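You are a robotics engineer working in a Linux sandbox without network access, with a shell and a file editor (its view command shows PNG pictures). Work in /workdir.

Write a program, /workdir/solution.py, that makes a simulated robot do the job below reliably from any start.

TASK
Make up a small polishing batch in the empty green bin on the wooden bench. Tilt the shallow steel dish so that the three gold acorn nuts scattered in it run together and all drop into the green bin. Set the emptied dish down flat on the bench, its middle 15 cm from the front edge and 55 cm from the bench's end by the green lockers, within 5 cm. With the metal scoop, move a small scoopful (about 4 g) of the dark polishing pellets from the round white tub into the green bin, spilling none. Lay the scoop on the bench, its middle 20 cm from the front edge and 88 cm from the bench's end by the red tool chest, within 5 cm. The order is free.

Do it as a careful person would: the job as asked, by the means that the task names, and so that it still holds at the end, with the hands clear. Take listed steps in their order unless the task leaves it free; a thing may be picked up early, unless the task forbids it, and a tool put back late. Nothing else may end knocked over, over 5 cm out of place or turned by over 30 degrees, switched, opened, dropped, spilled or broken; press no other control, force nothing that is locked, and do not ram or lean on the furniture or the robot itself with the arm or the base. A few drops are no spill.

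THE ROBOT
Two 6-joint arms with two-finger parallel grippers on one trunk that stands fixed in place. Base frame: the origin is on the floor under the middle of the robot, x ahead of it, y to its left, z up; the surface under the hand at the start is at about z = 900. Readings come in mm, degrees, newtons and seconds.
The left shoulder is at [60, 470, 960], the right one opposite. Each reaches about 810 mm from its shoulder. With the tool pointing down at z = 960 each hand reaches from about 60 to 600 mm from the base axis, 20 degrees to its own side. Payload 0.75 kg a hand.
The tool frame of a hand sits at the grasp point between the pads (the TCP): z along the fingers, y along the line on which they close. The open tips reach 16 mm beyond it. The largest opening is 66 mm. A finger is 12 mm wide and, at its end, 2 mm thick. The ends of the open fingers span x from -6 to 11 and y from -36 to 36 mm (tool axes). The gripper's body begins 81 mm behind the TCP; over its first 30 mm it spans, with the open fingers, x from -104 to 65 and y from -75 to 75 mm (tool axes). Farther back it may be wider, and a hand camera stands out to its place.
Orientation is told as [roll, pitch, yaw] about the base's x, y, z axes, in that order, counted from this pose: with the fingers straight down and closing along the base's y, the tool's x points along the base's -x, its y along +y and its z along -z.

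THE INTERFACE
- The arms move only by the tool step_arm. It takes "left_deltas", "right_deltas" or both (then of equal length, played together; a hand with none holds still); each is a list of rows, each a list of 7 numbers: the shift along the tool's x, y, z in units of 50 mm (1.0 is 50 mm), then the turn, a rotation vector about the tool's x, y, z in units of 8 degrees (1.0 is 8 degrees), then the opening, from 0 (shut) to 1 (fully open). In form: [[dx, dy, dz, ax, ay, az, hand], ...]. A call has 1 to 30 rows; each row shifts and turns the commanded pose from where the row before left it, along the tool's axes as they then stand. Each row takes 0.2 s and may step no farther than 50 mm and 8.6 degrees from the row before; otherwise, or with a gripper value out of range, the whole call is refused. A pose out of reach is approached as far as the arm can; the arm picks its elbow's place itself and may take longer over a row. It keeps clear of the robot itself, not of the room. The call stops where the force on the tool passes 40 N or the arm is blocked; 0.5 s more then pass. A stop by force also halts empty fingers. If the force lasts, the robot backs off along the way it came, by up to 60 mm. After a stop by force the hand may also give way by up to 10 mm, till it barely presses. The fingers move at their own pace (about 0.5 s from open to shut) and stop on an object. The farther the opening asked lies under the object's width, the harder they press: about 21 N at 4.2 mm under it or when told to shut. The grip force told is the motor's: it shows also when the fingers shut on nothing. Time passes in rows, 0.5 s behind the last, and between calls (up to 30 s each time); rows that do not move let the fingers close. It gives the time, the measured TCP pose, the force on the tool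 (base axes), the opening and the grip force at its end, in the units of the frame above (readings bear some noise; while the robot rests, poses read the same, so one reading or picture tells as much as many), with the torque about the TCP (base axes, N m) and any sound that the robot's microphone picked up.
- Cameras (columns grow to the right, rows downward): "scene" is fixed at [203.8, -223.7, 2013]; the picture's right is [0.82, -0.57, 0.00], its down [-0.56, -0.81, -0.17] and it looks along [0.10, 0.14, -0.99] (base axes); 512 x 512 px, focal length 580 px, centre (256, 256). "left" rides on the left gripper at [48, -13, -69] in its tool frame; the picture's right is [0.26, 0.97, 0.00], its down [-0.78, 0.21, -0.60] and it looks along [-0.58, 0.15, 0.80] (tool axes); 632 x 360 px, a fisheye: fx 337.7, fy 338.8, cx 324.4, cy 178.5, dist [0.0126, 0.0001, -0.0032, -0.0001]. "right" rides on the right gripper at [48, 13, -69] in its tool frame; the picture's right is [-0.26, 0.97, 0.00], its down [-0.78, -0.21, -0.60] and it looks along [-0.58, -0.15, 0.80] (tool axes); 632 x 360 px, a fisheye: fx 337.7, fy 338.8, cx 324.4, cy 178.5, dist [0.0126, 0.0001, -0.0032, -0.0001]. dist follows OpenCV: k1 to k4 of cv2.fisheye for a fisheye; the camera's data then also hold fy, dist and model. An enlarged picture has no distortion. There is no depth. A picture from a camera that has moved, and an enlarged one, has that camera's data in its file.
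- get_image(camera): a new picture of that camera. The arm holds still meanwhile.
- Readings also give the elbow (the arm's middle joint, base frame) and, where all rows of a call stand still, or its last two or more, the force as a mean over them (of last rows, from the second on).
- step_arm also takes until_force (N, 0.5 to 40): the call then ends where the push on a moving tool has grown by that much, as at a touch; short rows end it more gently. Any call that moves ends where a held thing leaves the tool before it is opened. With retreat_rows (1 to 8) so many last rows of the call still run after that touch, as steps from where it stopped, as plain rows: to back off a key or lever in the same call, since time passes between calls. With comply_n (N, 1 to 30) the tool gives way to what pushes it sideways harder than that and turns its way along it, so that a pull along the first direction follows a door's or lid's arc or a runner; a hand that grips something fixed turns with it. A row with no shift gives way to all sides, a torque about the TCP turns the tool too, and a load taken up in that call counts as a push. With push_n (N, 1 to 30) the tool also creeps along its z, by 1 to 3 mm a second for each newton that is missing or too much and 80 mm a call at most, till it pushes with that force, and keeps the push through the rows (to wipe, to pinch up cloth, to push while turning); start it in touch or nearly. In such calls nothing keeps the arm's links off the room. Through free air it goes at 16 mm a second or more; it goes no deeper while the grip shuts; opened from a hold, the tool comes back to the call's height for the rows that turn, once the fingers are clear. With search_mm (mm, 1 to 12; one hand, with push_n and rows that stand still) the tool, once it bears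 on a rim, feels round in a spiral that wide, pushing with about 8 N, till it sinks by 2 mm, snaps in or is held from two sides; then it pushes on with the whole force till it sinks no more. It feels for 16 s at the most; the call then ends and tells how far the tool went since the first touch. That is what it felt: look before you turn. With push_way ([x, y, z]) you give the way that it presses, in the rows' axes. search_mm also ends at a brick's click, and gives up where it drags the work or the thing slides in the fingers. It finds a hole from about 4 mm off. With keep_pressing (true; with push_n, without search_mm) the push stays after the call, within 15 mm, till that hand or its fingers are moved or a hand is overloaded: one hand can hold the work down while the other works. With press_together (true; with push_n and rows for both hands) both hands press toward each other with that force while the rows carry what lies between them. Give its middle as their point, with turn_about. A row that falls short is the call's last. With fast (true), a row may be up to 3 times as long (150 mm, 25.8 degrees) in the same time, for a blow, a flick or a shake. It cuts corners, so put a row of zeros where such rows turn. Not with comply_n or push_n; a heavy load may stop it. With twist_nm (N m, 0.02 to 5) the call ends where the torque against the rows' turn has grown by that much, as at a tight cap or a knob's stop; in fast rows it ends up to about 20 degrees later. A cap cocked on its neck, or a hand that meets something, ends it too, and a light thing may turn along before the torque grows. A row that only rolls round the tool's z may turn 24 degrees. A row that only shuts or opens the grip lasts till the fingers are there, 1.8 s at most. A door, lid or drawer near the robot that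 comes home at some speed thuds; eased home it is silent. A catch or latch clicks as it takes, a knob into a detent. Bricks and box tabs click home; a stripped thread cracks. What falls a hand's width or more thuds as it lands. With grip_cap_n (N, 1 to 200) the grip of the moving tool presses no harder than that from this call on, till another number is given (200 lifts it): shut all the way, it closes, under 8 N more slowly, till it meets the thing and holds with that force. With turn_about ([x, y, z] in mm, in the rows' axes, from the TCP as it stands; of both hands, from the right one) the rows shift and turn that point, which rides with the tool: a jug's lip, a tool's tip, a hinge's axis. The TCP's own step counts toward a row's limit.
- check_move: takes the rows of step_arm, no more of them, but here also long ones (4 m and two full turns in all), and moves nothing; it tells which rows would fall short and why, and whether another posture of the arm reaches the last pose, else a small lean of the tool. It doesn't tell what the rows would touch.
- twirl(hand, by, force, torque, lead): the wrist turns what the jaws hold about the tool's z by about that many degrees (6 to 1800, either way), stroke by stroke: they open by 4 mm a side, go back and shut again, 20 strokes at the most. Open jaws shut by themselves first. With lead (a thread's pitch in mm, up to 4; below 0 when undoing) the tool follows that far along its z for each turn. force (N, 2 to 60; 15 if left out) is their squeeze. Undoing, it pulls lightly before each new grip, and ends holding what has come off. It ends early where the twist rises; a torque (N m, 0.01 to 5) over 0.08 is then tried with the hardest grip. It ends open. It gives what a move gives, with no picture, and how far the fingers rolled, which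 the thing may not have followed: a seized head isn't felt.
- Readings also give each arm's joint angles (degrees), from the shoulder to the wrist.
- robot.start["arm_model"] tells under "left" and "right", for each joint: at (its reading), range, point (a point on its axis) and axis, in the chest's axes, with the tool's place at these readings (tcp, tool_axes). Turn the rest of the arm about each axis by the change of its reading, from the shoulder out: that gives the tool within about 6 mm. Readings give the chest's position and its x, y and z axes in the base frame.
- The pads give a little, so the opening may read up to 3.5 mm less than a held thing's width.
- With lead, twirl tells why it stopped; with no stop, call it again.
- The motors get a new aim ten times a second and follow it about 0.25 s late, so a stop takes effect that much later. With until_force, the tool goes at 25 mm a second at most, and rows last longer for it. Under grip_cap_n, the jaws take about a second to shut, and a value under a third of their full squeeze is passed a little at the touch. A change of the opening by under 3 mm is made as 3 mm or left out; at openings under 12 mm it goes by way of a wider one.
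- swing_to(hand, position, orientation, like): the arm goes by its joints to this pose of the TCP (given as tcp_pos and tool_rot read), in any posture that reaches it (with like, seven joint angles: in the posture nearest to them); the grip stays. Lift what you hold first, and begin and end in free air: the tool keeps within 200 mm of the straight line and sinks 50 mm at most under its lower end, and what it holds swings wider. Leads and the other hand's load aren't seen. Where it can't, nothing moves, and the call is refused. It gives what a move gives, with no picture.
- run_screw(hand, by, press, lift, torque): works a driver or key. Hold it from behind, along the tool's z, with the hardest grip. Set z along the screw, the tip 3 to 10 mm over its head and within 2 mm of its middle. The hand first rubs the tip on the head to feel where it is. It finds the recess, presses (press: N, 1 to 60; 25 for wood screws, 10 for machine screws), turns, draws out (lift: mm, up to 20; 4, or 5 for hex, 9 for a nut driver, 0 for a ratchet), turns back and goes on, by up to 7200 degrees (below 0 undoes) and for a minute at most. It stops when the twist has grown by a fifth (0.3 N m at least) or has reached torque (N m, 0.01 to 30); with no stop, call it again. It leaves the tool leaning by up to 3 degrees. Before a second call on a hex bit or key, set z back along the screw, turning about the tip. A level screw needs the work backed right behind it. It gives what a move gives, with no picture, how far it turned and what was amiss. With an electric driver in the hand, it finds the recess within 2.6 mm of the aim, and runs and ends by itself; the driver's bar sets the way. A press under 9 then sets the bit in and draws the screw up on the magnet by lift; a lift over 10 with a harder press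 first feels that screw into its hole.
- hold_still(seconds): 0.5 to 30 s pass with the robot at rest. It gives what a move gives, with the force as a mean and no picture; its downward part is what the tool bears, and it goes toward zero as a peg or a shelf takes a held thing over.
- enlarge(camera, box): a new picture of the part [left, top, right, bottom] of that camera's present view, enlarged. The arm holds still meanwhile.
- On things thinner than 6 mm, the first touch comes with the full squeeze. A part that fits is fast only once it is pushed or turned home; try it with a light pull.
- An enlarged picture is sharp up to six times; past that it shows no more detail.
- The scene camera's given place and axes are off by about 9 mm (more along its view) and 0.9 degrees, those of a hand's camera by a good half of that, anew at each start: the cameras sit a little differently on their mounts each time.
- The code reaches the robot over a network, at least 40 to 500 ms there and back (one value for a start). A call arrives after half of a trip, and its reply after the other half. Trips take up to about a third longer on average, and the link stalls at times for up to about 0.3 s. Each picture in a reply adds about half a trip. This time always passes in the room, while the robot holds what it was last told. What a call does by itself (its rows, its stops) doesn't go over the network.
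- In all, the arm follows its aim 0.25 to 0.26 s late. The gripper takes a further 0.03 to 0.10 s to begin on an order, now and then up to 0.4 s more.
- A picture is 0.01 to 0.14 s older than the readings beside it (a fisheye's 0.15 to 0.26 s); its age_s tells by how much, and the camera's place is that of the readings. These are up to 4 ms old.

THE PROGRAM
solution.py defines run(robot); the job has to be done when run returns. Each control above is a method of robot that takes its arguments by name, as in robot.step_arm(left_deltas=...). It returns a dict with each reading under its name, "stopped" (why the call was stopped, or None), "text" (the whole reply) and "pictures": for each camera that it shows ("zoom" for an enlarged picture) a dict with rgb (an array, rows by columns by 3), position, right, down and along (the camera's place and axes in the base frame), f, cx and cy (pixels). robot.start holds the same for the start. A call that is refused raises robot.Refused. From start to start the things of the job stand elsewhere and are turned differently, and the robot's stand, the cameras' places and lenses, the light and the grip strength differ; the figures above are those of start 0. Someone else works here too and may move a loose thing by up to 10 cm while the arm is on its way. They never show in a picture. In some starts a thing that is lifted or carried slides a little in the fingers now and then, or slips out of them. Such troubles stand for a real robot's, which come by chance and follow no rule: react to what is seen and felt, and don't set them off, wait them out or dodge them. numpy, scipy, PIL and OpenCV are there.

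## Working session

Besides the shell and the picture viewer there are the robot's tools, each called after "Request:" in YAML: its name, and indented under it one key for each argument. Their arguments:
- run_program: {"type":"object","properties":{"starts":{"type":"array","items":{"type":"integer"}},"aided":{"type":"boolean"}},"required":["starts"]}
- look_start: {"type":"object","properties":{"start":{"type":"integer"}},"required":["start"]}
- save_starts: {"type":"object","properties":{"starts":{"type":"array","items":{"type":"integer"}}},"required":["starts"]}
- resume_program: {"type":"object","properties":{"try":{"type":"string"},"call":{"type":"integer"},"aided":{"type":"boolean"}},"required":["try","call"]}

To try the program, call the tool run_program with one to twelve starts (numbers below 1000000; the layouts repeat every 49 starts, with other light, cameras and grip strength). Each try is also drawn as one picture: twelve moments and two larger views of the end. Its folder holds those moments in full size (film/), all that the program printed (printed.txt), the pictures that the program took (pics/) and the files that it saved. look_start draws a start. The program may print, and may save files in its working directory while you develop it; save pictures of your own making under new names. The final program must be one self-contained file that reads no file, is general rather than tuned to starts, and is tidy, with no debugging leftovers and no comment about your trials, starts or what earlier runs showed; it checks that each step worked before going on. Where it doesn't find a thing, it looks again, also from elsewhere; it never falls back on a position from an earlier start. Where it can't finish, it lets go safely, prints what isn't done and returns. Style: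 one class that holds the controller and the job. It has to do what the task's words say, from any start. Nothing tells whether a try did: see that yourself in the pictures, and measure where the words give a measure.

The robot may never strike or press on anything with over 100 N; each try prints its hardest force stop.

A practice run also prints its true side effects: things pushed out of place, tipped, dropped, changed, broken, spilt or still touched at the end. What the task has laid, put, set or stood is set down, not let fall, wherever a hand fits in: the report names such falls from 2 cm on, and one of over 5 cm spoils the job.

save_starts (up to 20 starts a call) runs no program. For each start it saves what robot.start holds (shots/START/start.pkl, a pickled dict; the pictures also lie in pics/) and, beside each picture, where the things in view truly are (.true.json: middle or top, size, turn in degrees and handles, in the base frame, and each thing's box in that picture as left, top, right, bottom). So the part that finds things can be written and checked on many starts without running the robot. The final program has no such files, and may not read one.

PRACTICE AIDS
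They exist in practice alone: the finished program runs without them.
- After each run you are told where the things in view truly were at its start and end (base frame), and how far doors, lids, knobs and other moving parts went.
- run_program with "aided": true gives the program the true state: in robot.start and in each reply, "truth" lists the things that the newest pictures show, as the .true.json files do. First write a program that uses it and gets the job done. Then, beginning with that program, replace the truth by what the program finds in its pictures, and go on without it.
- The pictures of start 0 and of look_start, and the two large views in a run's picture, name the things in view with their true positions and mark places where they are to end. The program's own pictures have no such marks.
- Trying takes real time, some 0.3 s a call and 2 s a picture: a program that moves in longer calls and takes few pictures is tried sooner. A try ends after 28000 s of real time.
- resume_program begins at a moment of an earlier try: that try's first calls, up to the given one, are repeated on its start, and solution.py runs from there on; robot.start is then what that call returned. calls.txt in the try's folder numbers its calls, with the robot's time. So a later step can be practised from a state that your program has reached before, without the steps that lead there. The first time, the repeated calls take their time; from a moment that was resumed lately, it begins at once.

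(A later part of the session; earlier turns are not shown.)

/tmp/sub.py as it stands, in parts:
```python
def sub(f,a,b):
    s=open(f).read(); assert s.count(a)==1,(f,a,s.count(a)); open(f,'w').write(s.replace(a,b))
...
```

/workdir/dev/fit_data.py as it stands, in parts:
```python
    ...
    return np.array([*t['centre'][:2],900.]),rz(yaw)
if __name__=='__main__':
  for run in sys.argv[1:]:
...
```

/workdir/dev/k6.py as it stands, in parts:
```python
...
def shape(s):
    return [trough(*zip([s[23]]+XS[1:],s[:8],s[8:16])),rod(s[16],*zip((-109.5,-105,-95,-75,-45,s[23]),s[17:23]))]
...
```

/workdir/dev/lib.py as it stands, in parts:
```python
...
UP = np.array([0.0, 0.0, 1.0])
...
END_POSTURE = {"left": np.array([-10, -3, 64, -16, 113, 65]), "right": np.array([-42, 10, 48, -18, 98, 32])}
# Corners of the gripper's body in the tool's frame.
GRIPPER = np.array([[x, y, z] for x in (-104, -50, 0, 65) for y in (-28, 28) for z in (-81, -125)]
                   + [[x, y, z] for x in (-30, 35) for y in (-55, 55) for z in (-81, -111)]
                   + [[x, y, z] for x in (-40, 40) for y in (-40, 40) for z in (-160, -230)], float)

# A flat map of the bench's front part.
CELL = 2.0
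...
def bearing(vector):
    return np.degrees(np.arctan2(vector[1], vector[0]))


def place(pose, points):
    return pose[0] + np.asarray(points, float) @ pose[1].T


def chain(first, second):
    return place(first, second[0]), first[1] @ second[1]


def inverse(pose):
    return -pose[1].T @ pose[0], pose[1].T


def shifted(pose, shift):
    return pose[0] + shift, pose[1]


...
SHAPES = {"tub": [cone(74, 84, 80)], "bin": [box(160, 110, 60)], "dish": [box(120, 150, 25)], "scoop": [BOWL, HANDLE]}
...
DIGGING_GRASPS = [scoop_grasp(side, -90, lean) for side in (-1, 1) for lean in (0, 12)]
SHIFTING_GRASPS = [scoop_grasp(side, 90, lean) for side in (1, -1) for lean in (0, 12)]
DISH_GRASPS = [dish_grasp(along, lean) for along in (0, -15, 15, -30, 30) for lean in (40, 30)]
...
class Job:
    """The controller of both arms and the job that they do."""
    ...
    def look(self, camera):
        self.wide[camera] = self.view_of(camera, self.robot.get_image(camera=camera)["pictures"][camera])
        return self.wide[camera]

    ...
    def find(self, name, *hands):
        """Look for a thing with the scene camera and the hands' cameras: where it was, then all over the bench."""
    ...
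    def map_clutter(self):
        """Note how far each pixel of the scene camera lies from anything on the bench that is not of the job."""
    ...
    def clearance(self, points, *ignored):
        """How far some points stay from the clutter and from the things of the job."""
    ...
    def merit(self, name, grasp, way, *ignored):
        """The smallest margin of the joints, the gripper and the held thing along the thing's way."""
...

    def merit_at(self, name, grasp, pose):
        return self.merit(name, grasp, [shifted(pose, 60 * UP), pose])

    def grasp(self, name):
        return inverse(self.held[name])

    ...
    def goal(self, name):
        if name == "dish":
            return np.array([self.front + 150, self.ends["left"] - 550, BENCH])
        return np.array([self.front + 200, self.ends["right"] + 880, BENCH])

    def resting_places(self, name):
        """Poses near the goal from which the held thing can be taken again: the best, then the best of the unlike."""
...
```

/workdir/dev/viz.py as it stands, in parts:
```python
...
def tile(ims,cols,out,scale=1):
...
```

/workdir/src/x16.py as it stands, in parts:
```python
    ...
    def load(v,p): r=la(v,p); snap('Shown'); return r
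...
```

View /workdir/dev/m2.png

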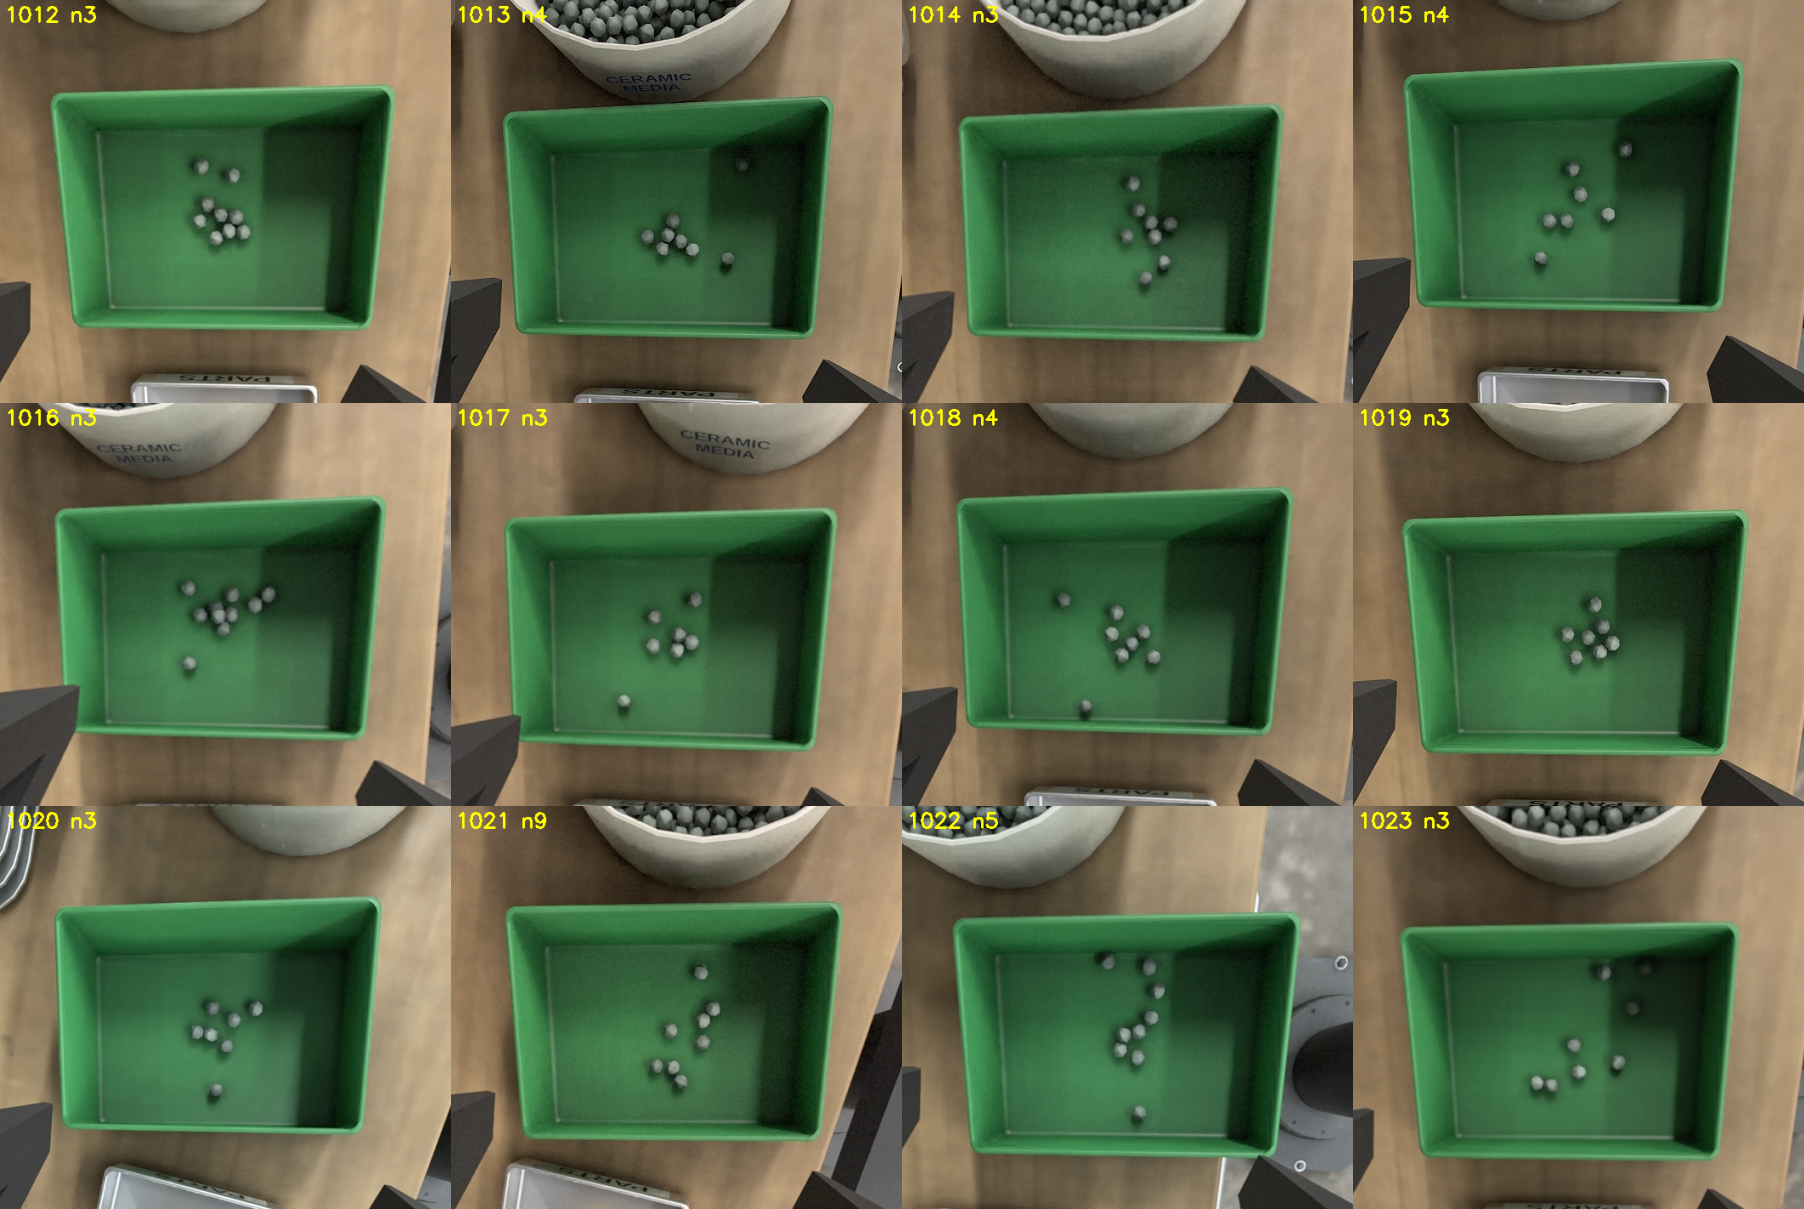

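View /workdir/dev/m3.png

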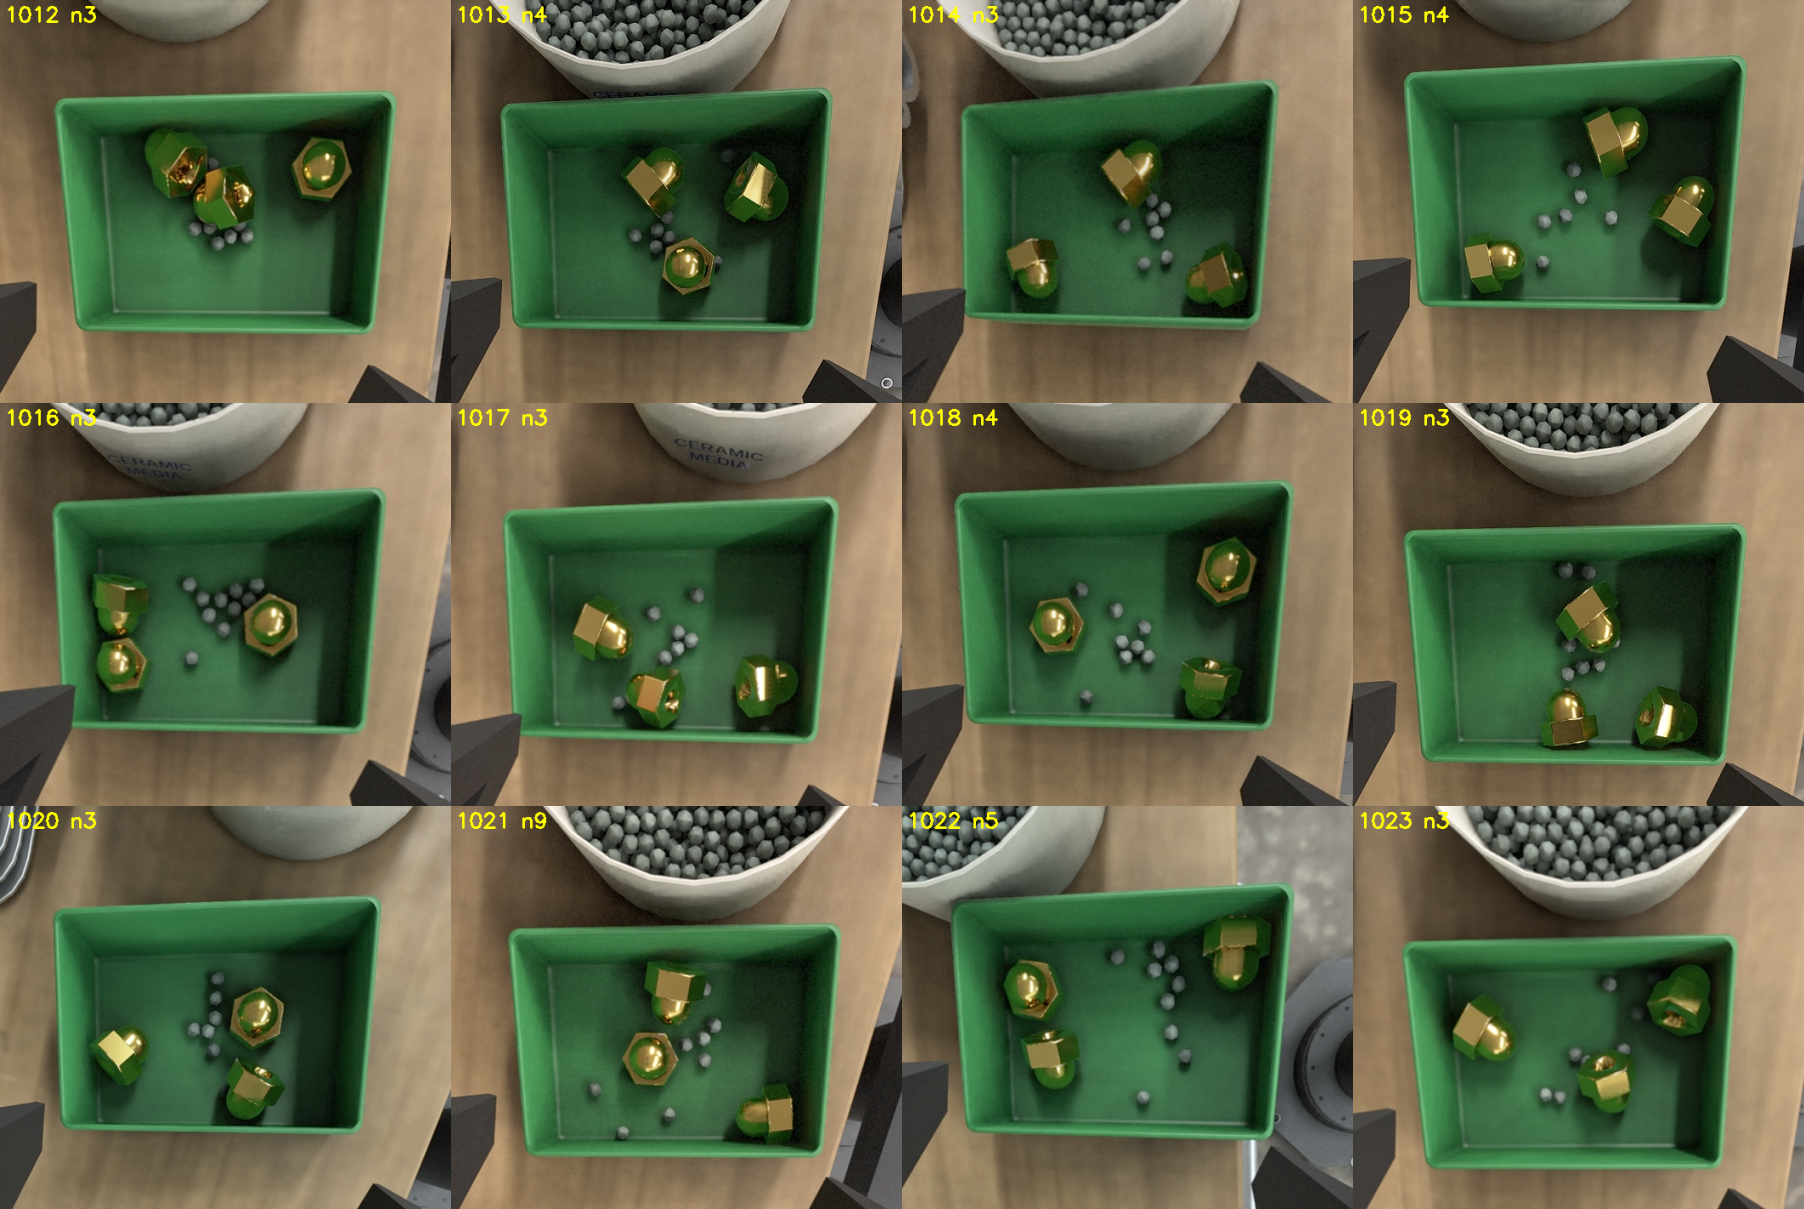

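View /workdir/runs/048_start1021/film.png

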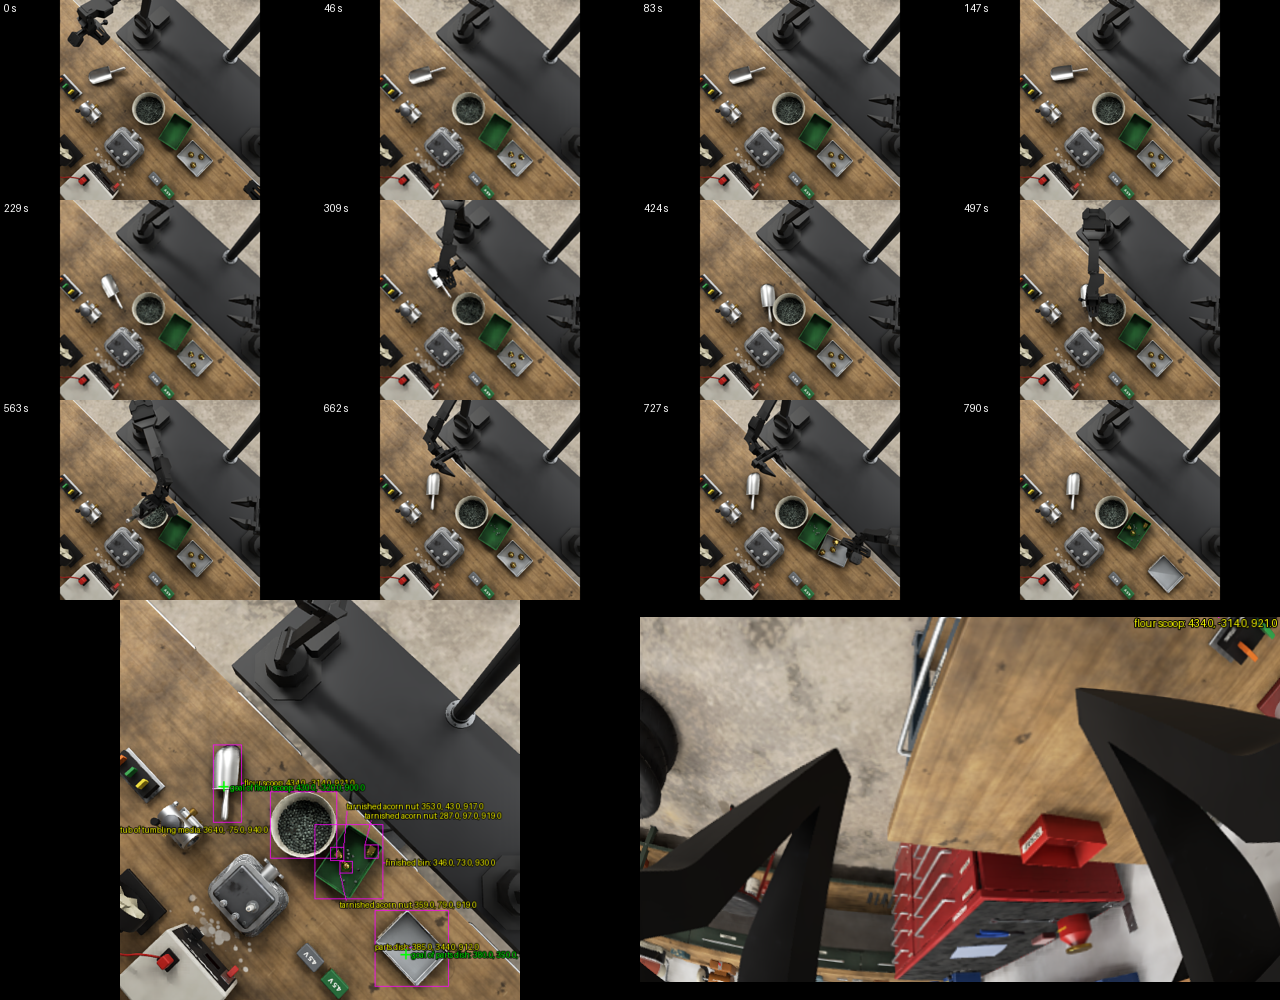

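```bash
cd /workdir/runs/048_start1021; ls; ls film; cat calls.txt | cut -c1-170 | sed -n 1,20p; grep -n -i -E "stop|thud|sound" calls.txt | cut -c1-250 | head -20
```

```text
calls.txt
film
film.png
pics
printed.txt
solution.py
00_0s.png
01_46s.png
02_83s.png
03_147s.png
04_229s.png
05_309s.png
06_424s.png
07_497s.png
08_563s.png
09_662s.png
10_727s.png
11_790s.png
1 3.0 s step_arm
2 3.2 s get_image
3 3.5 s enlarge
4 3.8 s enlarge
5 4.1 s enlarge
6 4.3 s enlarge
7 8.3 s step_arm
8 8.5 s get_image
9 9.2 s get_image
10 16.3 s step_arm
11 17.2 s step_arm
12 17.4 s get_image
13 18.2 s get_image
14 24.0 s step_arm
15 24.1 s get_image
16 24.7 s get_image
17 29.6 s step_arm
18 29.8 s get_image
19 30.5 s get_image
20 35.0 s step_arm
```

```bash
cd /workdir/runs/048_start1021; ls pics | tr '\n' ' ' | cut -c1-4500; echo; awk '$2>295 && $2<545' calls.txt | tr '\n' ';' | cut -c1-5000
```

```text
000_left.json 000_left.png 000_right.json 000_right.png 000_scene.json 000_scene.png 002_scene.json 002_scene.png 003_zoom.json 003_zoom.png 004_zoom.json 004_zoom.png 005_zoom.json 005_zoom.png 006_zoom.json 006_zoom.png 009_left.json 009_left.png 010_right.json 010_right.png 014_left.json 014_left.png 015_right.json 015_right.png 018_left.json 018_left.png 019_right.json 019_right.png 022_left.json 022_left.png 023_right.json 023_right.png 026_left.json 026_left.png 027_right.json 027_right.png 029_left.json 029_left.png 030_right.json 030_right.png 034_scene.json 034_scene.png 036_left.json 036_left.png 037_right.json 037_right.png 040_scene.json 040_scene.png 041_zoom.json 041_zoom.png 042_scene.json 042_scene.png 043_zoom.json 043_zoom.png 044_scene.json 044_scene.png 045_zoom.json 045_zoom.png 046_scene.json 046_scene.png 047_zoom.json 047_zoom.png 048_scene.json 048_scene.png 049_zoom.json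 049_zoom.png 052_zoom.json 052_zoom.png 055_zoom.json 055_zoom.png 056_zoom.json 056_zoom.png 061_scene.json 061_scene.png 062_left.json 062_left.png 067_right.json 067_right.png 069_scene.json 069_scene.png 070_left.json 070_left.png 076_right.json 076_right.png 085_zoom.json 085_zoom.png 088_zoom.json 088_zoom.png 090_zoom.json 090_zoom.png 091_zoom.json 091_zoom.png 095_scene.json 095_scene.png 096_left.json 096_left.png 101_right.json 101_right.png 103_scene.json 103_scene.png 104_left.json 104_left.png 109_right.json 109_right.png 113_right.json 113_right.png 118_right.json 118_right.png 128_zoom.json 128_zoom.png 130_zoom.json 130_zoom.png 133_zoom.json 133_zoom.png 134_zoom.json 134_zoom.png 138_scene.json 138_scene.png 139_left.json 139_left.png 145_right.json 145_right.png 147_scene.json 147_scene.png 148_left.json 148_left.png 149_left.json 149_left.png 150_zoom.json 150_zoom.png 151_scene.json 151_scene.png 152_zoom.json 152_zoom.png 159_zoom.json 159_zoom.png 161_zoom.json 161_zoom.png 164_zoom.json 164_zoom.png 165_zoom.json 165_zoom.png 168_scene.json 168_scene.png 169_left.json 169_left.png 174_right.json 174_right.png 177_scene.json 177_scene.png 178_left.json 178_left.png 183_right.json 183_right.png 186_right.json 186_right.png 193_zoom.json 193_zoom.png 196_zoom.json 196_zoom.png 198_zoom.json 198_zoom.png 199_zoom.json 199_zoom.png 200_scene.json 200_scene.png 201_zoom.json 201_zoom.png 204_scene.json 204_scene.png 205_left.json 205_left.png 210_right.json 210_right.png 212_scene.json 212_scene.png 213_left.json 213_left.png 220_zoom.json 220_zoom.png 223_zoom.json 223_zoom.png 225_zoom.json 225_zoom.png 226_zoom.json 226_zoom.png 229_scene.json 229_scene.png 230_left.json 230_left.png 235_right.json 235_right.png 237_scene.json 237_scene.png 238_left.json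 238_left.png 245_zoom.json 245_zoom.png 248_zoom.json 248_zoom.png 250_zoom.json 250_zoom.png 251_zoom.json 251_zoom.png 254_scene.json 254_scene.png 255_left.json 255_left.png 260_right.json 260_right.png 262_scene.json 262_scene.png 263_left.json 263_left.png 268_right.json 268_right.png 271_right.json 271_right.png 274_scene.json 274_scene.png 275_left.json 275_left.png 281_zoom.json 281_zoom.png 283_scene.json 283_scene.png 284_left.json 284_left.png 290_zoom.json 290_zoom.png 292_scene.json 292_scene.png 293_left.json 293_left.png 299_zoom.json 299_zoom.png 301_scene.json 301_scene.png 302_left.json 302_left.png 308_zoom.json 308_zoom.png 310_scene.json 310_scene.png 311_left.json 311_left.png 317_right.json 317_right.png 326_zoom.json 326_zoom.png 328_zoom.json 328_zoom.png 330_zoom.json 330_zoom.png 333_zoom.json 333_zoom.png 337_zoom.json 337_zoom.png 339_scene.json 339_scene.png 340_right.json 340_right.png 345_scene.json 345_scene.png 346_right.json 346_right.png 351_scene.json 351_scene.png 352_right.json 352_right.png 356_scene.json 356_scene.png 357_right.json 357_right.png 362_zoom.json 362_zoom.png 364_zoom.json 364_zoom.png 366_zoom.json 366_zoom.png 368_scene.json 368_scene.png 369_right.json 369_right.png 374_scene.json 374_scene.png 375_right.json 375_right.png 380_scene.json 380_scene.png 381_right.json 381_right.png 385_scene.json 385_scene.png 386_right.json 386_right.png 398_zoom.json 398_zoom.png 399_zoom.json 399_zoom.png 402_zoom.json 402_zoom.png 404_zoom.json 404_zoom.png 406_zoom.json 406_zoom.png 408_zoom.json 408_zoom.png 409_zoom.json 409_zoom.png 

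143 300.6 s step_arm;144 304.7 s step_arm;145 306.6 s step_arm;146 306.7 s get_image;147 308.9 s step_arm;148 309.1 s get_image;149 309.4 s get_image;150 311.1 s step_arm;151 312.4 s step_arm;152 313.6 s step_arm;153 314.9 s step_arm;154 315.2 s get_image;155 316.9 s step_arm;156 318.8 s step_arm;157 318.9 s get_image;158 322.1 s step_arm;159 323.8 s step_arm;160 326.1 s step_arm;161 332.8 s step_arm;162 338.5 s step_arm;163 338.6 s enlarge;164 344.5 s step_arm;165 344.6 s enlarge;166 350.5 s step_arm;167 350.7 s enlarge;168 351.0 s enlarge;169 351.5 s get_image;170 352.3 s enlarge;171 359.2 s step_arm;172 364.9 s step_arm;173 365.0 s get_image;174 365.3 s get_image;175 366.7 s step_arm;176 373.4 s step_arm;177 375.4 s step_arm;178 377.1 s step_arm;179 377.3 s get_image;180 379.3 s step_arm;181 379.5 s get_image;182 379.9 s get_image;183 381.3 s step_arm;184 382.4 s step_arm;185 384.7 s step_arm;186 386.1 s step_arm;187 392.8 s step_arm;188 398.5 s step_arm;189 398.7 s enlarge;190 404.6 s step_arm;191 404.7 s enlarge;192 410.6 s step_arm;193 410.8 s enlarge;194 411.2 s enlarge;195 418.1 s step_arm;196 423.8 s step_arm;197 424.0 s get_image;198 424.2 s get_image;199 425.6 s step_arm;200 432.3 s step_arm;201 434.0 s step_arm;202 435.7 s step_arm;203 435.9 s get_image;204 437.9 s step_arm;205 438.1 s get_image;206 438.5 s get_image;207 439.9 s step_arm;208 441.0 s step_arm;209 443.3 s step_arm;210 444.9 s step_arm;211 451.7 s step_arm;212 457.4 s step_arm;213 457.5 s enlarge;214 463.4 s step_arm;215 463.6 s enlarge;216 469.4 s step_arm;217 469.6 s enlarge;218 469.9 s enlarge;219 476.9 s step_arm;220 482.6 s step_arm;221 482.8 s get_image;222 483.0 s get_image;223 484.4 s step_arm;224 491.1 s step_arm;225 492.8 s step_arm;226 494.4 s step_arm;227 494.6 s get_image;228 496.6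 s step_arm;229 496.8 s get_image;230 497.2 s get_image;231 498.9 s step_arm;232 500.1 s step_arm;233 501.4 s step_arm;234 502.7 s step_arm;235 502.9 s get_image;236 504.6 s step_arm;237 506.5 s step_arm;238 506.7 s get_image;239 510.6 s step_arm;240 511.9 s step_arm;241 512.1 s get_image;242 512.4 s get_image;243 514.5 s step_arm;244 515.8 s step_arm;245 520.9 s step_arm;246 525.8 s step_arm;247 527.3 s step_arm;248 527.5 s enlarge;249 528.9 s step_arm;250 529.1 s get_image;251 529.5 s get_image;252 531.6 s step_arm;253 532.9 s step_arm;254 537.8 s step_arm;255 542.6 s step_arm;256 544.1 s step_arm;257 544.3 s enlarge;
```

```bash
cd /workdir/src; ls . old | tr '\n' ' '; cat build.sh final.sh; cat /tmp/sub.py; cat ../dev/viz.py
```

```text
.: a_geom.py a_shapes.py b_vision.py build.sh c_core.py c_pick.py c_work.py final.sh harness.py old spy.py state.py x10.py x11.py x12.py x13.py x14.py x15.py x16.py x17.py x18.py x19.py x20.py x21.py x22.py z_run.txt  old: a_geom.py a_shapes.py b_vision.py c_core.py c_pick.py final_046.py harness.py v29 v30 v32 v37 v39 v43 x1.py x2.py x3.py x4.py x5.py x6.py x7.py x8.py x9.py #!/bin/bash
cd /workdir/src; cat a_geom.py a_shapes.py b_vision.py c_*.py > ../dev/lib.py
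cat ../dev/lib.py harness.py "$@" > ../solution.py; python3 -m py_compile ../solution.py
#!/bin/bash
cd /workdir/src; cat a_geom.py a_shapes.py b_vision.py c_*.py > ../dev/lib.py
cat ../dev/lib.py z_run.txt > ../solution.py; python3 -m py_compile ../solution.py
def sub(f,a,b):
    s=open(f).read(); assert s.count(a)==1,(f,a,s.count(a)); open(f,'w').write(s.replace(a,b))
def cut(f,a,b,new):
    s=open(f).read(); assert s.count(a)==1,(f,a,s.count(a)); i=s.index(a); k=s.index(b,i) if b else len(s); open(f,'w').write(s[:i]+new+s[k:])
import numpy as np, cv2, pickle
from scipy.spatial.transform import Rotation as Rot
np.set_printoptions(precision=1, suppress=True, linewidth=200)
def proj(c,P):
    d=np.asarray(P,float)-c['position']; x=d@c['right']; y=d@c['down']; z=d@c['along']
    if c.get('model')=='fisheye':
        r=np.hypot(x,y)+1e-9; t=np.arctan2(r,z); k=c['dist']; td=t*(1+k[0]*t**2+k[1]*t**4+k[2]*t**6+k[3]*t**8)
        return np.stack([c['cx']+c['f']*td*x/r,c['cy']+c['fy']*td*y/r],-1)
    z=np.maximum(z,1e-3)
    return np.stack([c['cx']+c['f']*x/z,c['cy']+c['f']*y/z],-1)
def rect(c,sx,sy,yaw,z,n=20):
    t=np.linspace(-.5,.5,n); o=np.ones(n)*.5
    p=np.concatenate([np.c_[t,-o],np.c_[o,t],np.c_[-t,o],np.c_[-o,-t]])*[sx,sy]; a=np.radians(yaw)
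    p=p@np.array([[np.cos(a),np.sin(a)],[-np.sin(a),np.cos(a)]])+np.array(c[:2]); return np.c_[p,np.full(len(p),z)]
def circ(c,r,z):
    t=np.linspace(0,2*np.pi,80); return np.c_[c[0]+r*np.cos(t),c[1]+r*np.sin(t),np.full(80,z)]
def draw(im,c,P,col):
    cv2.polylines(im,[np.round(np.clip(proj(c,P),-5000,5000)*8).astype(np.int32)],True,col,1,cv2.LINE_AA,3)
def overlay(c,things):
    im=c['rgb'].copy()
    for t in things:
        if t['name'] in('parts dish','finished bin'): draw(im,c,rect(t['centre'],*t['size'][:2],t['yaw'],t['foot_top_z'][1]),(255,0,255))
        if t['name']=='flour scoop': draw(im,c,rect(t['centre'],*t['size'][:2],t['yaw'],930),(255,0,255))
        if t['name'].startswith('tub'): draw(im,c,circ(t['centre'],84,980),(255,0,255))
    return im
def tile(ims,cols,out,scale=1):
    if scale!=1: ims=[cv2.resize(i,None,fx=scale,fy=scale,interpolation=cv2.INTER_AREA) for i in ims]
    h=max(i.shape[0] for i in ims); w=max(i.shape[1] for i in ims)
    M=np.zeros((h*((len(ims)+cols-1)//cols),w*cols,3),np.uint8)
    for k,i in enumerate(ims):
        if i.ndim==2: i=np.dstack([i]*3)
        M[h*(k//cols):h*(k//cols)+i.shape[0],w*(k%cols):w*(k%cols)+i.shape[1]]=i
    cv2.imwrite(out,M[...,::-1])
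```

```bash
cd /workdir/dev; python3 -c "
import cv2
from viz import tile
ims=[]
for n in '174_right 183_right 186_right 201_zoom 210_right 212_scene 213_left 226_zoom 235_right 237_scene 238_left 251_zoom 260_right 262_scene 263_left 268_right'.split():
    im=cv2.imread('../runs/048_start1021/pics/'+n+'.png')[...,::-1].copy(); s=min(470/im.shape[1],360/im.shape[0]); im=cv2.resize(im,None,fx=s,fy=s,interpolation=cv2.INTER_AREA); cv2.putText(im,n,(5,20),0,.7,(255,255,0),2); ims.append(im)
tile(ims,4,'m.png')"; cat ../src/harness.py; sed -n 1,60p ../src/x22.py
```

```text
import pickle, time, traceback
np.set_printoptions(precision=1, suppress=True, linewidth=220)
NAMES={'tub':'tub of tumbling media','bin':'finished bin','dish':'parts dish','scoop':'flour scoop'}
class Tap:
    def __init__(s,r): s.r=r; s.start=r.start; s.Refused=r.Refused; s.calls=[]; s.tr={}; s.note(r.start)
    def note(s,rep):
        t=rep.get('truth') or []
        if isinstance(t,dict): t=t['things']
        d={}
        for x in t: d.setdefault(x['name'],[]).append(x)
        s.tr.update(d); return {k:v for k,v in d.items() if k in NAMES.values() or 'nut' in k}
    def __getattr__(s,n):
        def f(**kw):
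            rep=getattr(s.r,n)(**kw); t=s.note(rep)
            s.calls.append((n,kw if n!='step_arm' else {},{**{k:v for k,v in rep.items() if k not in('truth','text')},'tr':t}))
            if rep.get('stopped') and 'as much as was asked' not in rep['stopped']: print('STOP',len(s.calls),rep['stopped'][11:70])
            return rep
        return f
def T(j,name): return j.robot.tr[NAMES[name]][0]
def run(robot):
    j=Job(Tap(robot)); j.marks=[]
    try: experiment(j)
    except Exception: traceback.print_exc(limit=-3,file=__import__('sys').stdout)
    pickle.dump(dict(start={k:v for k,v in robot.start.items()},calls=j.robot.calls,marks=j.marks,state={k:getattr(j,k,None) for k in('zero','mount','wood','things','held','front','ends')}),open('log.pkl','wb'))
def experiment(j):
    j.prepare(); j.robot.calls.clear(); rec=[]; n=[0]
    def area(shown):
        j.carry('scoop',shown,step=30,swing=6)
        pose=chain(j.pose('right'),j.held['scoop']); v=j.look_at('left',place(pose,NOSE),55)
        u=project(v,place(pose,[104,0,14])).astype(int); x,y=np.clip(u-110,0,632-220)
        j.robot.calls.clear()
        return round(load_area(v,pose)),v.rgb[y:y+220,x:x+220].copy()
    def work():
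        j.check_seat(); tub=j.things['tub'][0]; g=j.grasp('scoop')
        shown,=scoop_way(tub,185,[(5,128,55)]); j.bring('scoop',shown); load=0
        w=j.plan_tipping(g,'bin'); h=bearing(w[0][1][:,0]); p=np.degrees(np.arcsin(-w[0][1][2,0]))
        toward=SHOULDER['right']-tub; toward[2]=0; toward*=30/np.linalg.norm(toward)
        flat=lambda h,q:scoop_way(tub+toward,h,[(0,100,50),(0,72,q)])
        H,Q=max(product(range(130,240,15),range(15,45,5)),key=lambda a:min(j.merit('scoop',g,[shown]+flat(*a),'tub'),6)-0.3*a[1]-0.01*abs(a[0]-185))
        if not n[0]: print('flat',H,Q,'p',round(p))
        def settle():
            f=flat(H,Q); j.carry('scoop',*f,step=15,swing=4); j.robot.hold_still(seconds=1); j.carry('scoop',f[0],step=15,swing=4); A.append(area(shown))
        def trip():
            j.carry('scoop',w[0],step=30,swing=6); A.append(area(shown))
        for d in range(4):
            j.dig(min(max(2*(9-load),0)+4,18)); j.carry('scoop',shown,step=15,swing=4)
            A=[area(shown)]; load=A[0][0]/35
            if load>=6.5:
                n[0]+=1; settle(); trip()
                load=A[-1][0]/35
                rec.append((Q,round(p),A))
            if load>10 or load<0.5: j.tip_scoop('tub'); load=0
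        j.tip_scoop('tub')
    for k in range(6):
        scoop=j.search('scoop'); j.search('tub')
        grasp=max(DIGGING_GRASPS,key=lambda g:min(j.merit_at('scoop',g,scoop),12))
        if j.merit_at('scoop',grasp,scoop)<-50:
            j.handle('scoop',max(SHIFTING_GRASPS,key=lambda g:j.merit_at('scoop',g,scoop))); continue
        j.handle('scoop',grasp,work)
        pickle.dump(rec,open('rec.pkl','wb'))
    j.robot.calls.clear()
    print('pel',len(pellets_in(*j.inspect('bin'))),len(rec))
```

View /workdir/dev/m.png

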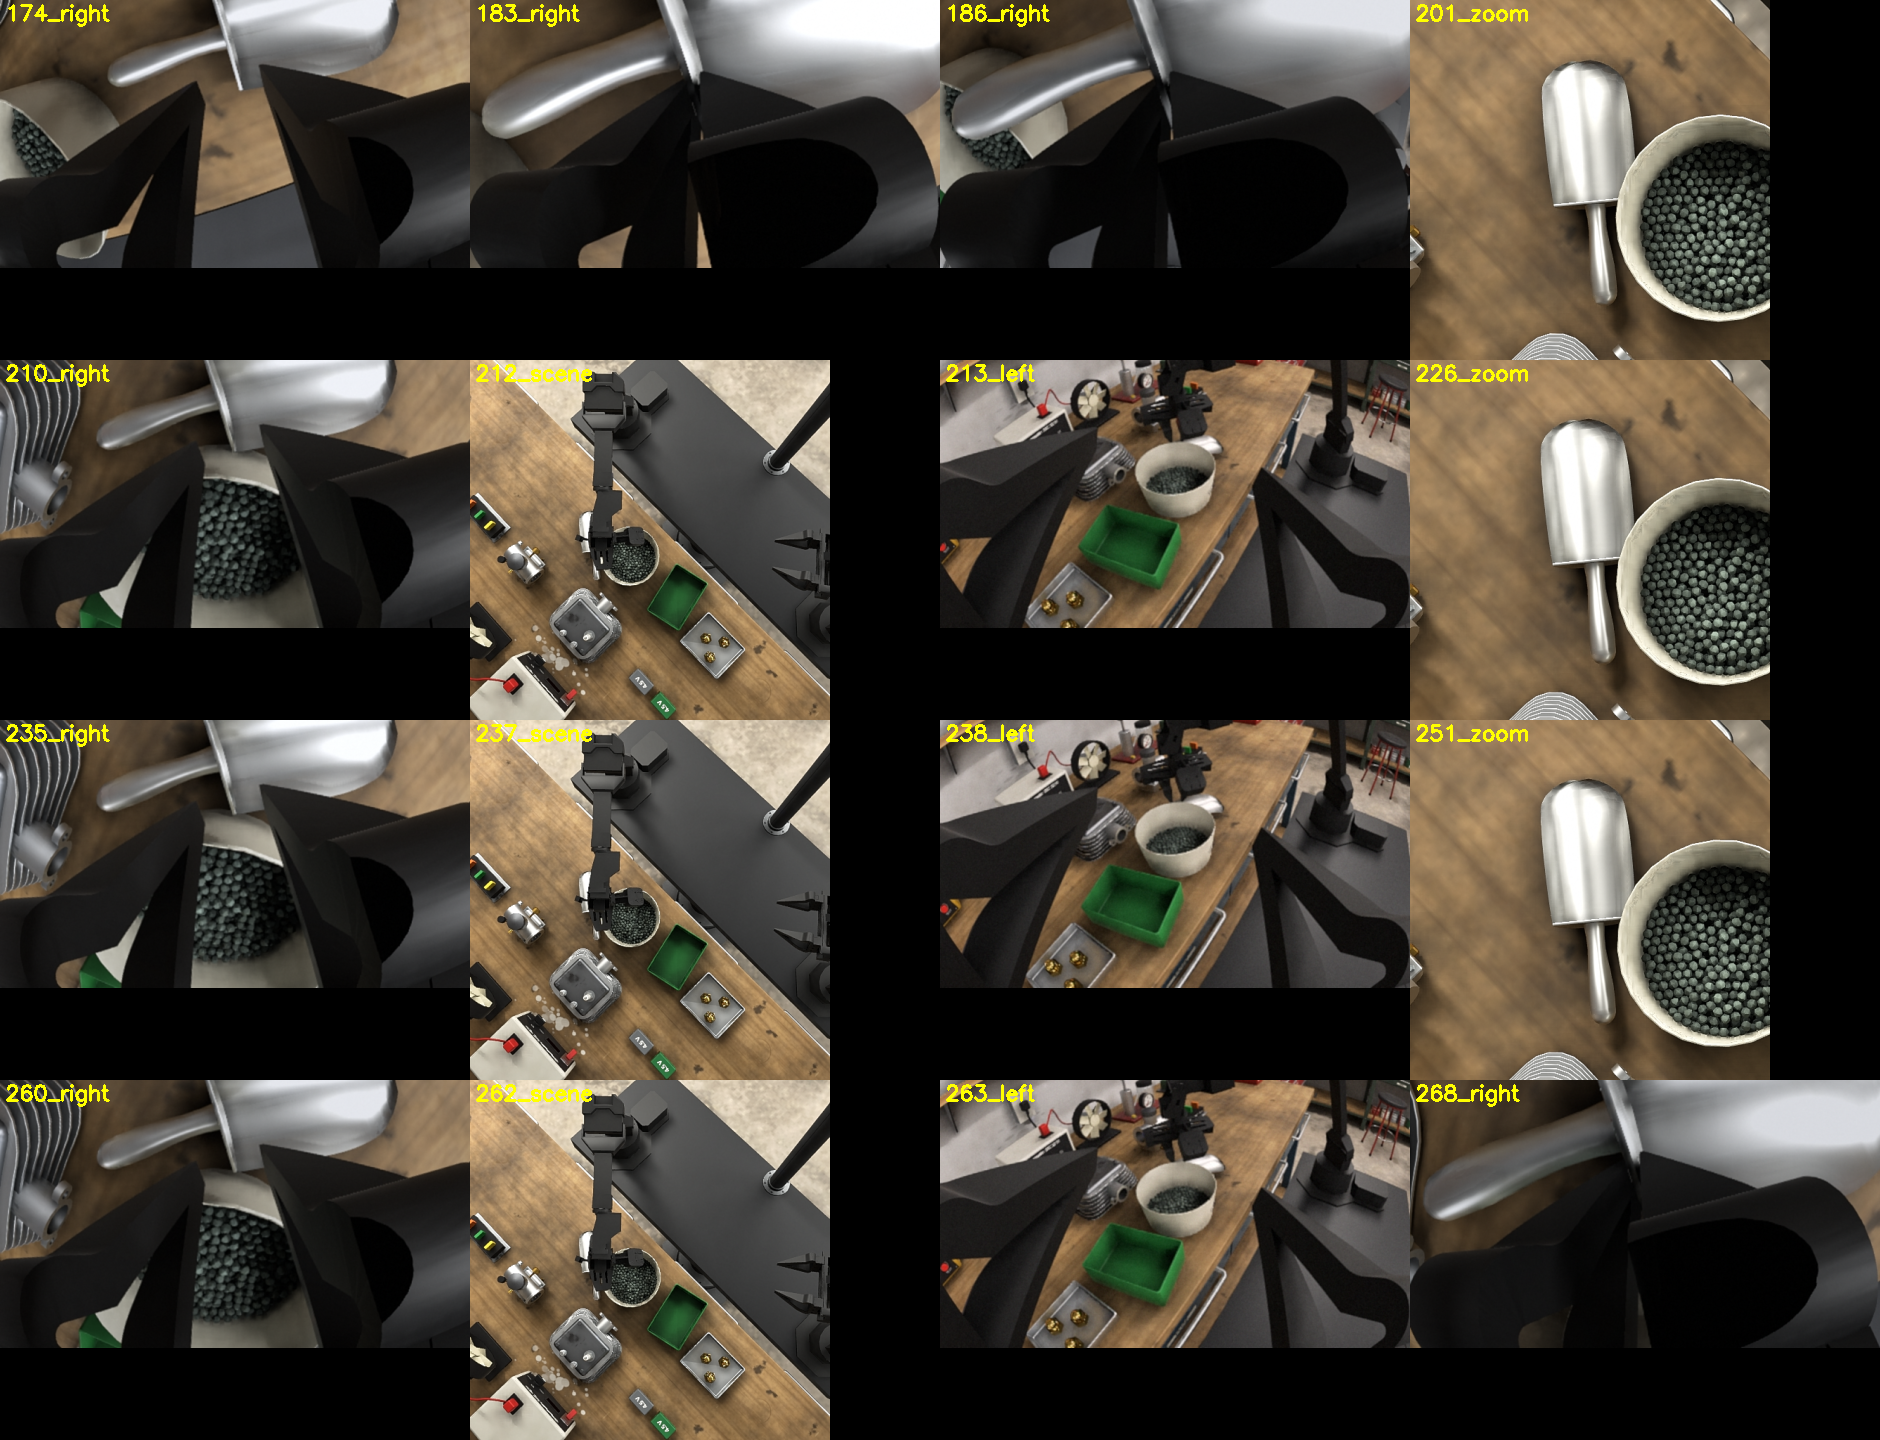

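```bash
cd /workdir/src; mkdir -p old/v46; cp a_*.py b_*.py c_*.py old/v46/; python3 - <<'E'
import sys; sys.path.insert(0,'/tmp')
from sub import *
sub('a_geom.py',"# Corners of the gripper's body in the tool's frame.\n","# Corners of the gripper's body, and of the partly open fingers, in the tool's frame.\n")
sub('a_geom.py',"""for z in (-160, -230)], float)
""","""for z in (-160, -230)], float)
FINGERS = np.array([*product((-6, 11), (-14, 0, 14), [10]), *product((-20, 25), (-38, 0, 38), [-40])], float)
""")
sub('c_pick.py',"""    def merit_at(self, name, grasp, pose):
        return self.merit(name, grasp, [shifted(pose, 60 * UP), pose])
""","""    def merit_at(self, name, grasp, pose):
        \"\"\"The merit of taking a thing up or setting it down at a pose; less where the fingers have no room.\"\"\"
        room = self.clearance(place(chain(pose, grasp), FINGERS), name)
        return self.merit(name, grasp, [shifted(pose, 60 * UP), pose]) + 2 * min(room - 8, 0)
""")
E
./final.sh; diff ../solution.py old/final_046.py; cd ../dev; cat > fg.py <<'E'
import json,cv2,numpy as np,lib,types,glob,sys
from lib import *
np.set_printoptions(precision=0,suppress=True,linewidth=200)
def pic(f):
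    c=json.load(open(f+'.json')); c['rgb']=cv2.imread(f+'.png')[...,::-1].copy(); return c
class R:
    start={}
    def get_image(s,camera): return dict(pictures={camera:s.p})
    def enlarge(s,camera,box): return dict(pictures={'zoom':s.p})
def job(f,front):
    r=R(); r.p=pic(f); j=Job(r); j.look('scene'); j.front=front
    for n in SHAPES: assert j.find(n),n
    j.map_clutter(); return j,r
if __name__=='__main__':
    d='../runs/048_start1021/pics/'
    j,r=job(d+'048_scene',230)
    r.p=pic(d+'200_scene'); print(j.find('scoop'),j.things['scoop'][0],bearing(j.things['scoop'][1][:,0]),j.things['tub'][0])
    s=j.things['scoop']
    for g in DIGGING_GRASPS+SHIFTING_GRASPS: print(round(j.merit('scoop',g,[shifted(s,60*UP),s])),round(j.merit_at('scoop',g,s)),round(j.clearance(place(chain(s,g),FINGERS),'scoop')))
E
python3 fg.py
```

```text
33c33
< # Corners of the gripper's body, and of the partly open fingers, in the tool's frame.
---
> # Corners of the gripper's body in the tool's frame.
37d36
< FINGERS = np.array([*product((-6, 11), (-14, 0, 14), [10]), *product((-20, 25), (-38, 0, 38), [-40])], float)
853,855c852
<         """The merit of taking a thing up or setting it down at a pose; less where the fingers have no room."""
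<         room = self.clearance(place(chain(pose, grasp), FINGERS), name)
<         return self.merit(name, grasp, [shifted(pose, 60 * UP), pose]) + 2 * min(room - 8, 0)
---
>         return self.merit(name, grasp, [shifted(pose, 60 * UP), pose])
True [ 401. -214.  900.] -125.66235844155067 [ 340. -107.  900.]
-13 -52 -11
-27 -80 -19
-13 -13 15
-13 -13 26
-13 -13 18
-16 -16 29
-13 -51 -11
-13 -64 -18
```

```bash
cd /workdir/dev; cat > fg2.py <<'E'
from fg import *
from multiprocessing import Pool
def one(d):
    try:
        r=R(); r.p=pic(d+'/pics/002_scene'); j=Job(r); j.look('scene'); j.front=150
        for n in ('tub','bin','dish','scoop'):
            if not j.find(n): return d[-14:]+' no '+n
        j.front=j.things['dish'][0][0]-140; j.map_clutter()
        dish=j.things['dish'][0]; j.ends={'left':dish[1]+100+550,'right':dish[1]-570-880}
        out=[]
        for mode in (0,1):
            if mode==0: j.merit_at=lambda n,g,p:j.merit(n,g,[shifted(p,60*UP),p])
            else: del j.merit_at
            s=j.things['scoop']; m=[min(j.merit_at('scoop',g,s),12) for g in DIGGING_GRASPS]; k=int(np.argmax(m)); g=DIGGING_GRASPS[k]
            if m[k]<-50: k=4+int(np.argmax([j.merit_at('scoop',g,s) for g in SHIFTING_GRASPS])); g=SHIFTING_GRASPS[k-4]
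            j.held={'scoop':inverse(g)}; p=next(j.resting_places('scoop'))
            md=[j.merit_at('dish',g,j.things['dish']) for g in DISH_GRASPS]
            j.held={'dish':inverse(DISH_GRASPS[0])}; q=next(j.resting_places('dish')); j.held={}
            out.append((k,round(max(m)),tuple(np.round(p[0]-j.goal('scoop'))[:2].astype(int).tolist()),round(bearing(p[1][:,0])),tuple(round(min(x,8)) for x in md),tuple(np.round(q[0]-j.goal('dish'))[:2].astype(int).tolist())))
        return d[-14:]+(' same' if out[0]==out[1] else ' DIFF %s %s'%tuple(out))
    except Exception as e: return d[-14:]+repr(e)
if __name__=='__main__':
    ds=[d for d in sorted(glob.glob('../runs/04[0-8]_start*'))]
    seen={}; 
    for d in ds: seen[int(d.split('start')[-1])%49]=d
    with Pool(4) as P: res=P.map(one,list(seen.values()))
    print(len(res),sum('same' in r for r in res)); print('\n'.join(r for r in res if 'same' not in r))
E
OMP_NUM_THREADS=1 timeout 550 python3 fg2.py
```

```text
48 40
s/040_start144 no scoop
s/047_start205 no tub
s/043_start199FileNotFoundError(2, 'No such file or directory')
s/047_start201 no tub
/046_start1002 no tub
/048_start1023 no tub
/048_start1015 no tub
/048_start1022 no tub
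```

Request:
resume_program:
  try: "048_start1021"
  call: 164

```text
start 1021: the program ran to its end; ended at 707 s after 183 calls; force stops 0; side effects: none; picture: runs/049_start1021/film.png
truly, at the start (base frame, mm): parts dish middle [370.0, 250.0, 912.0], turned 0.0 degrees; finished bin middle [346.0, 80.0, 930.0], turned 103.0 degrees; tarnished acorn nut middle [340.0, 270.0, 919.0], turned 0.0 degrees; tarnished acorn nut middle [370.0, 225.0, 919.0], turned 0.0 degrees; tarnished acorn nut middle [400.0, 270.0, 919.0], turned 0.0 degrees; main bench top top [630.0, -150.0, 900.0], turned -90.0 degrees; flour scoop middle [391.0, -410.0, 921.0], turned 152.0 degrees; tub of tumbling media middle [363.0, -100.0, 940.0], turned -83.0 degrees; idle screw middle [549.0, -300.0, 970.0], turned to 0.0 degrees (shut 0.0, open 180.0); used spark plug middle [590.0, 470.0, 944.0], turned 0.0 degrees; sooty spark plug middle [590.0, 430.0, 944.0], turned 0.0 degrees; new spark plug middle [590.0, 510.0, 944.0], turned 0.0 degrees; horn fuse middle [600.0, -464.0, 937.0], turned -90.0 degrees; carburettor top middle [600.0, -300.0, 1025.0], turned -90.0 degrees; lamp fuse middle [600.0, -510.0, 937.0], turned -90.0 degrees; fan fuse middle [600.0, -556.0, 937.0], turned -90.0 degrees
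truly, at the end (base frame, mm): parts dish middle [383.0, 347.0, 912.0], turned 0.0 degrees; finished bin middle [339.0, 77.0, 930.0], turned 104.0 degrees; tarnished acorn nut middle [305.0, 84.0, 917.0], turned 29.0 degrees; tarnished acorn nut middle [352.0, 111.0, 919.0], turned 93.0 degrees; tarnished acorn nut middle [279.0, 69.0, 919.0], turned -127.0 degrees; main bench top top [630.0, -150.0, 900.0], turned -90.0 degrees; flour scoop middle [426.0, -305.0, 921.0], turned -135.0 degrees; tub of tumbling media middle [362.0, -95.0, 940.0], turned -82.0 degrees
truly, parts that move: idle screw turns from 0 (shut) to 180 (open) degrees: 0 at the start, 0 to 0 on the way, 0 at the end; choke knob slides from 0 (shut) to 15 (open) mm: -0 at the start, -0 to -0 on the way, -0 at the end; bearing drawer slides from 0 (shut) to 304 (open) mm: 0 at the start, 0 to 0 on the way, 0 at the end; remote button slides from 0 (shut) to 5 (open) mm: -0 at the start, -0 to -0 on the way, -0 at the end; relay drawer slides from 0 (shut) to 304 (open) mm: 0 at the start, 0 to 0 on the way, 0 at the end; fuse drawer slides from 0 (shut) to 304 (open) mm: 0 at the start, 0 to 0 on the way, 0 at the end; voltage dial turns from 0 (shut) to 180 (open) degrees: 0 at the start, 0 to 0 on the way, 0 at the end; supply switch turns from 0 (shut) to 50 (open) degrees: -0 at the start, -0 to -0 on the way, -0 at the end
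Interrupted: the dish is not in the hand
```

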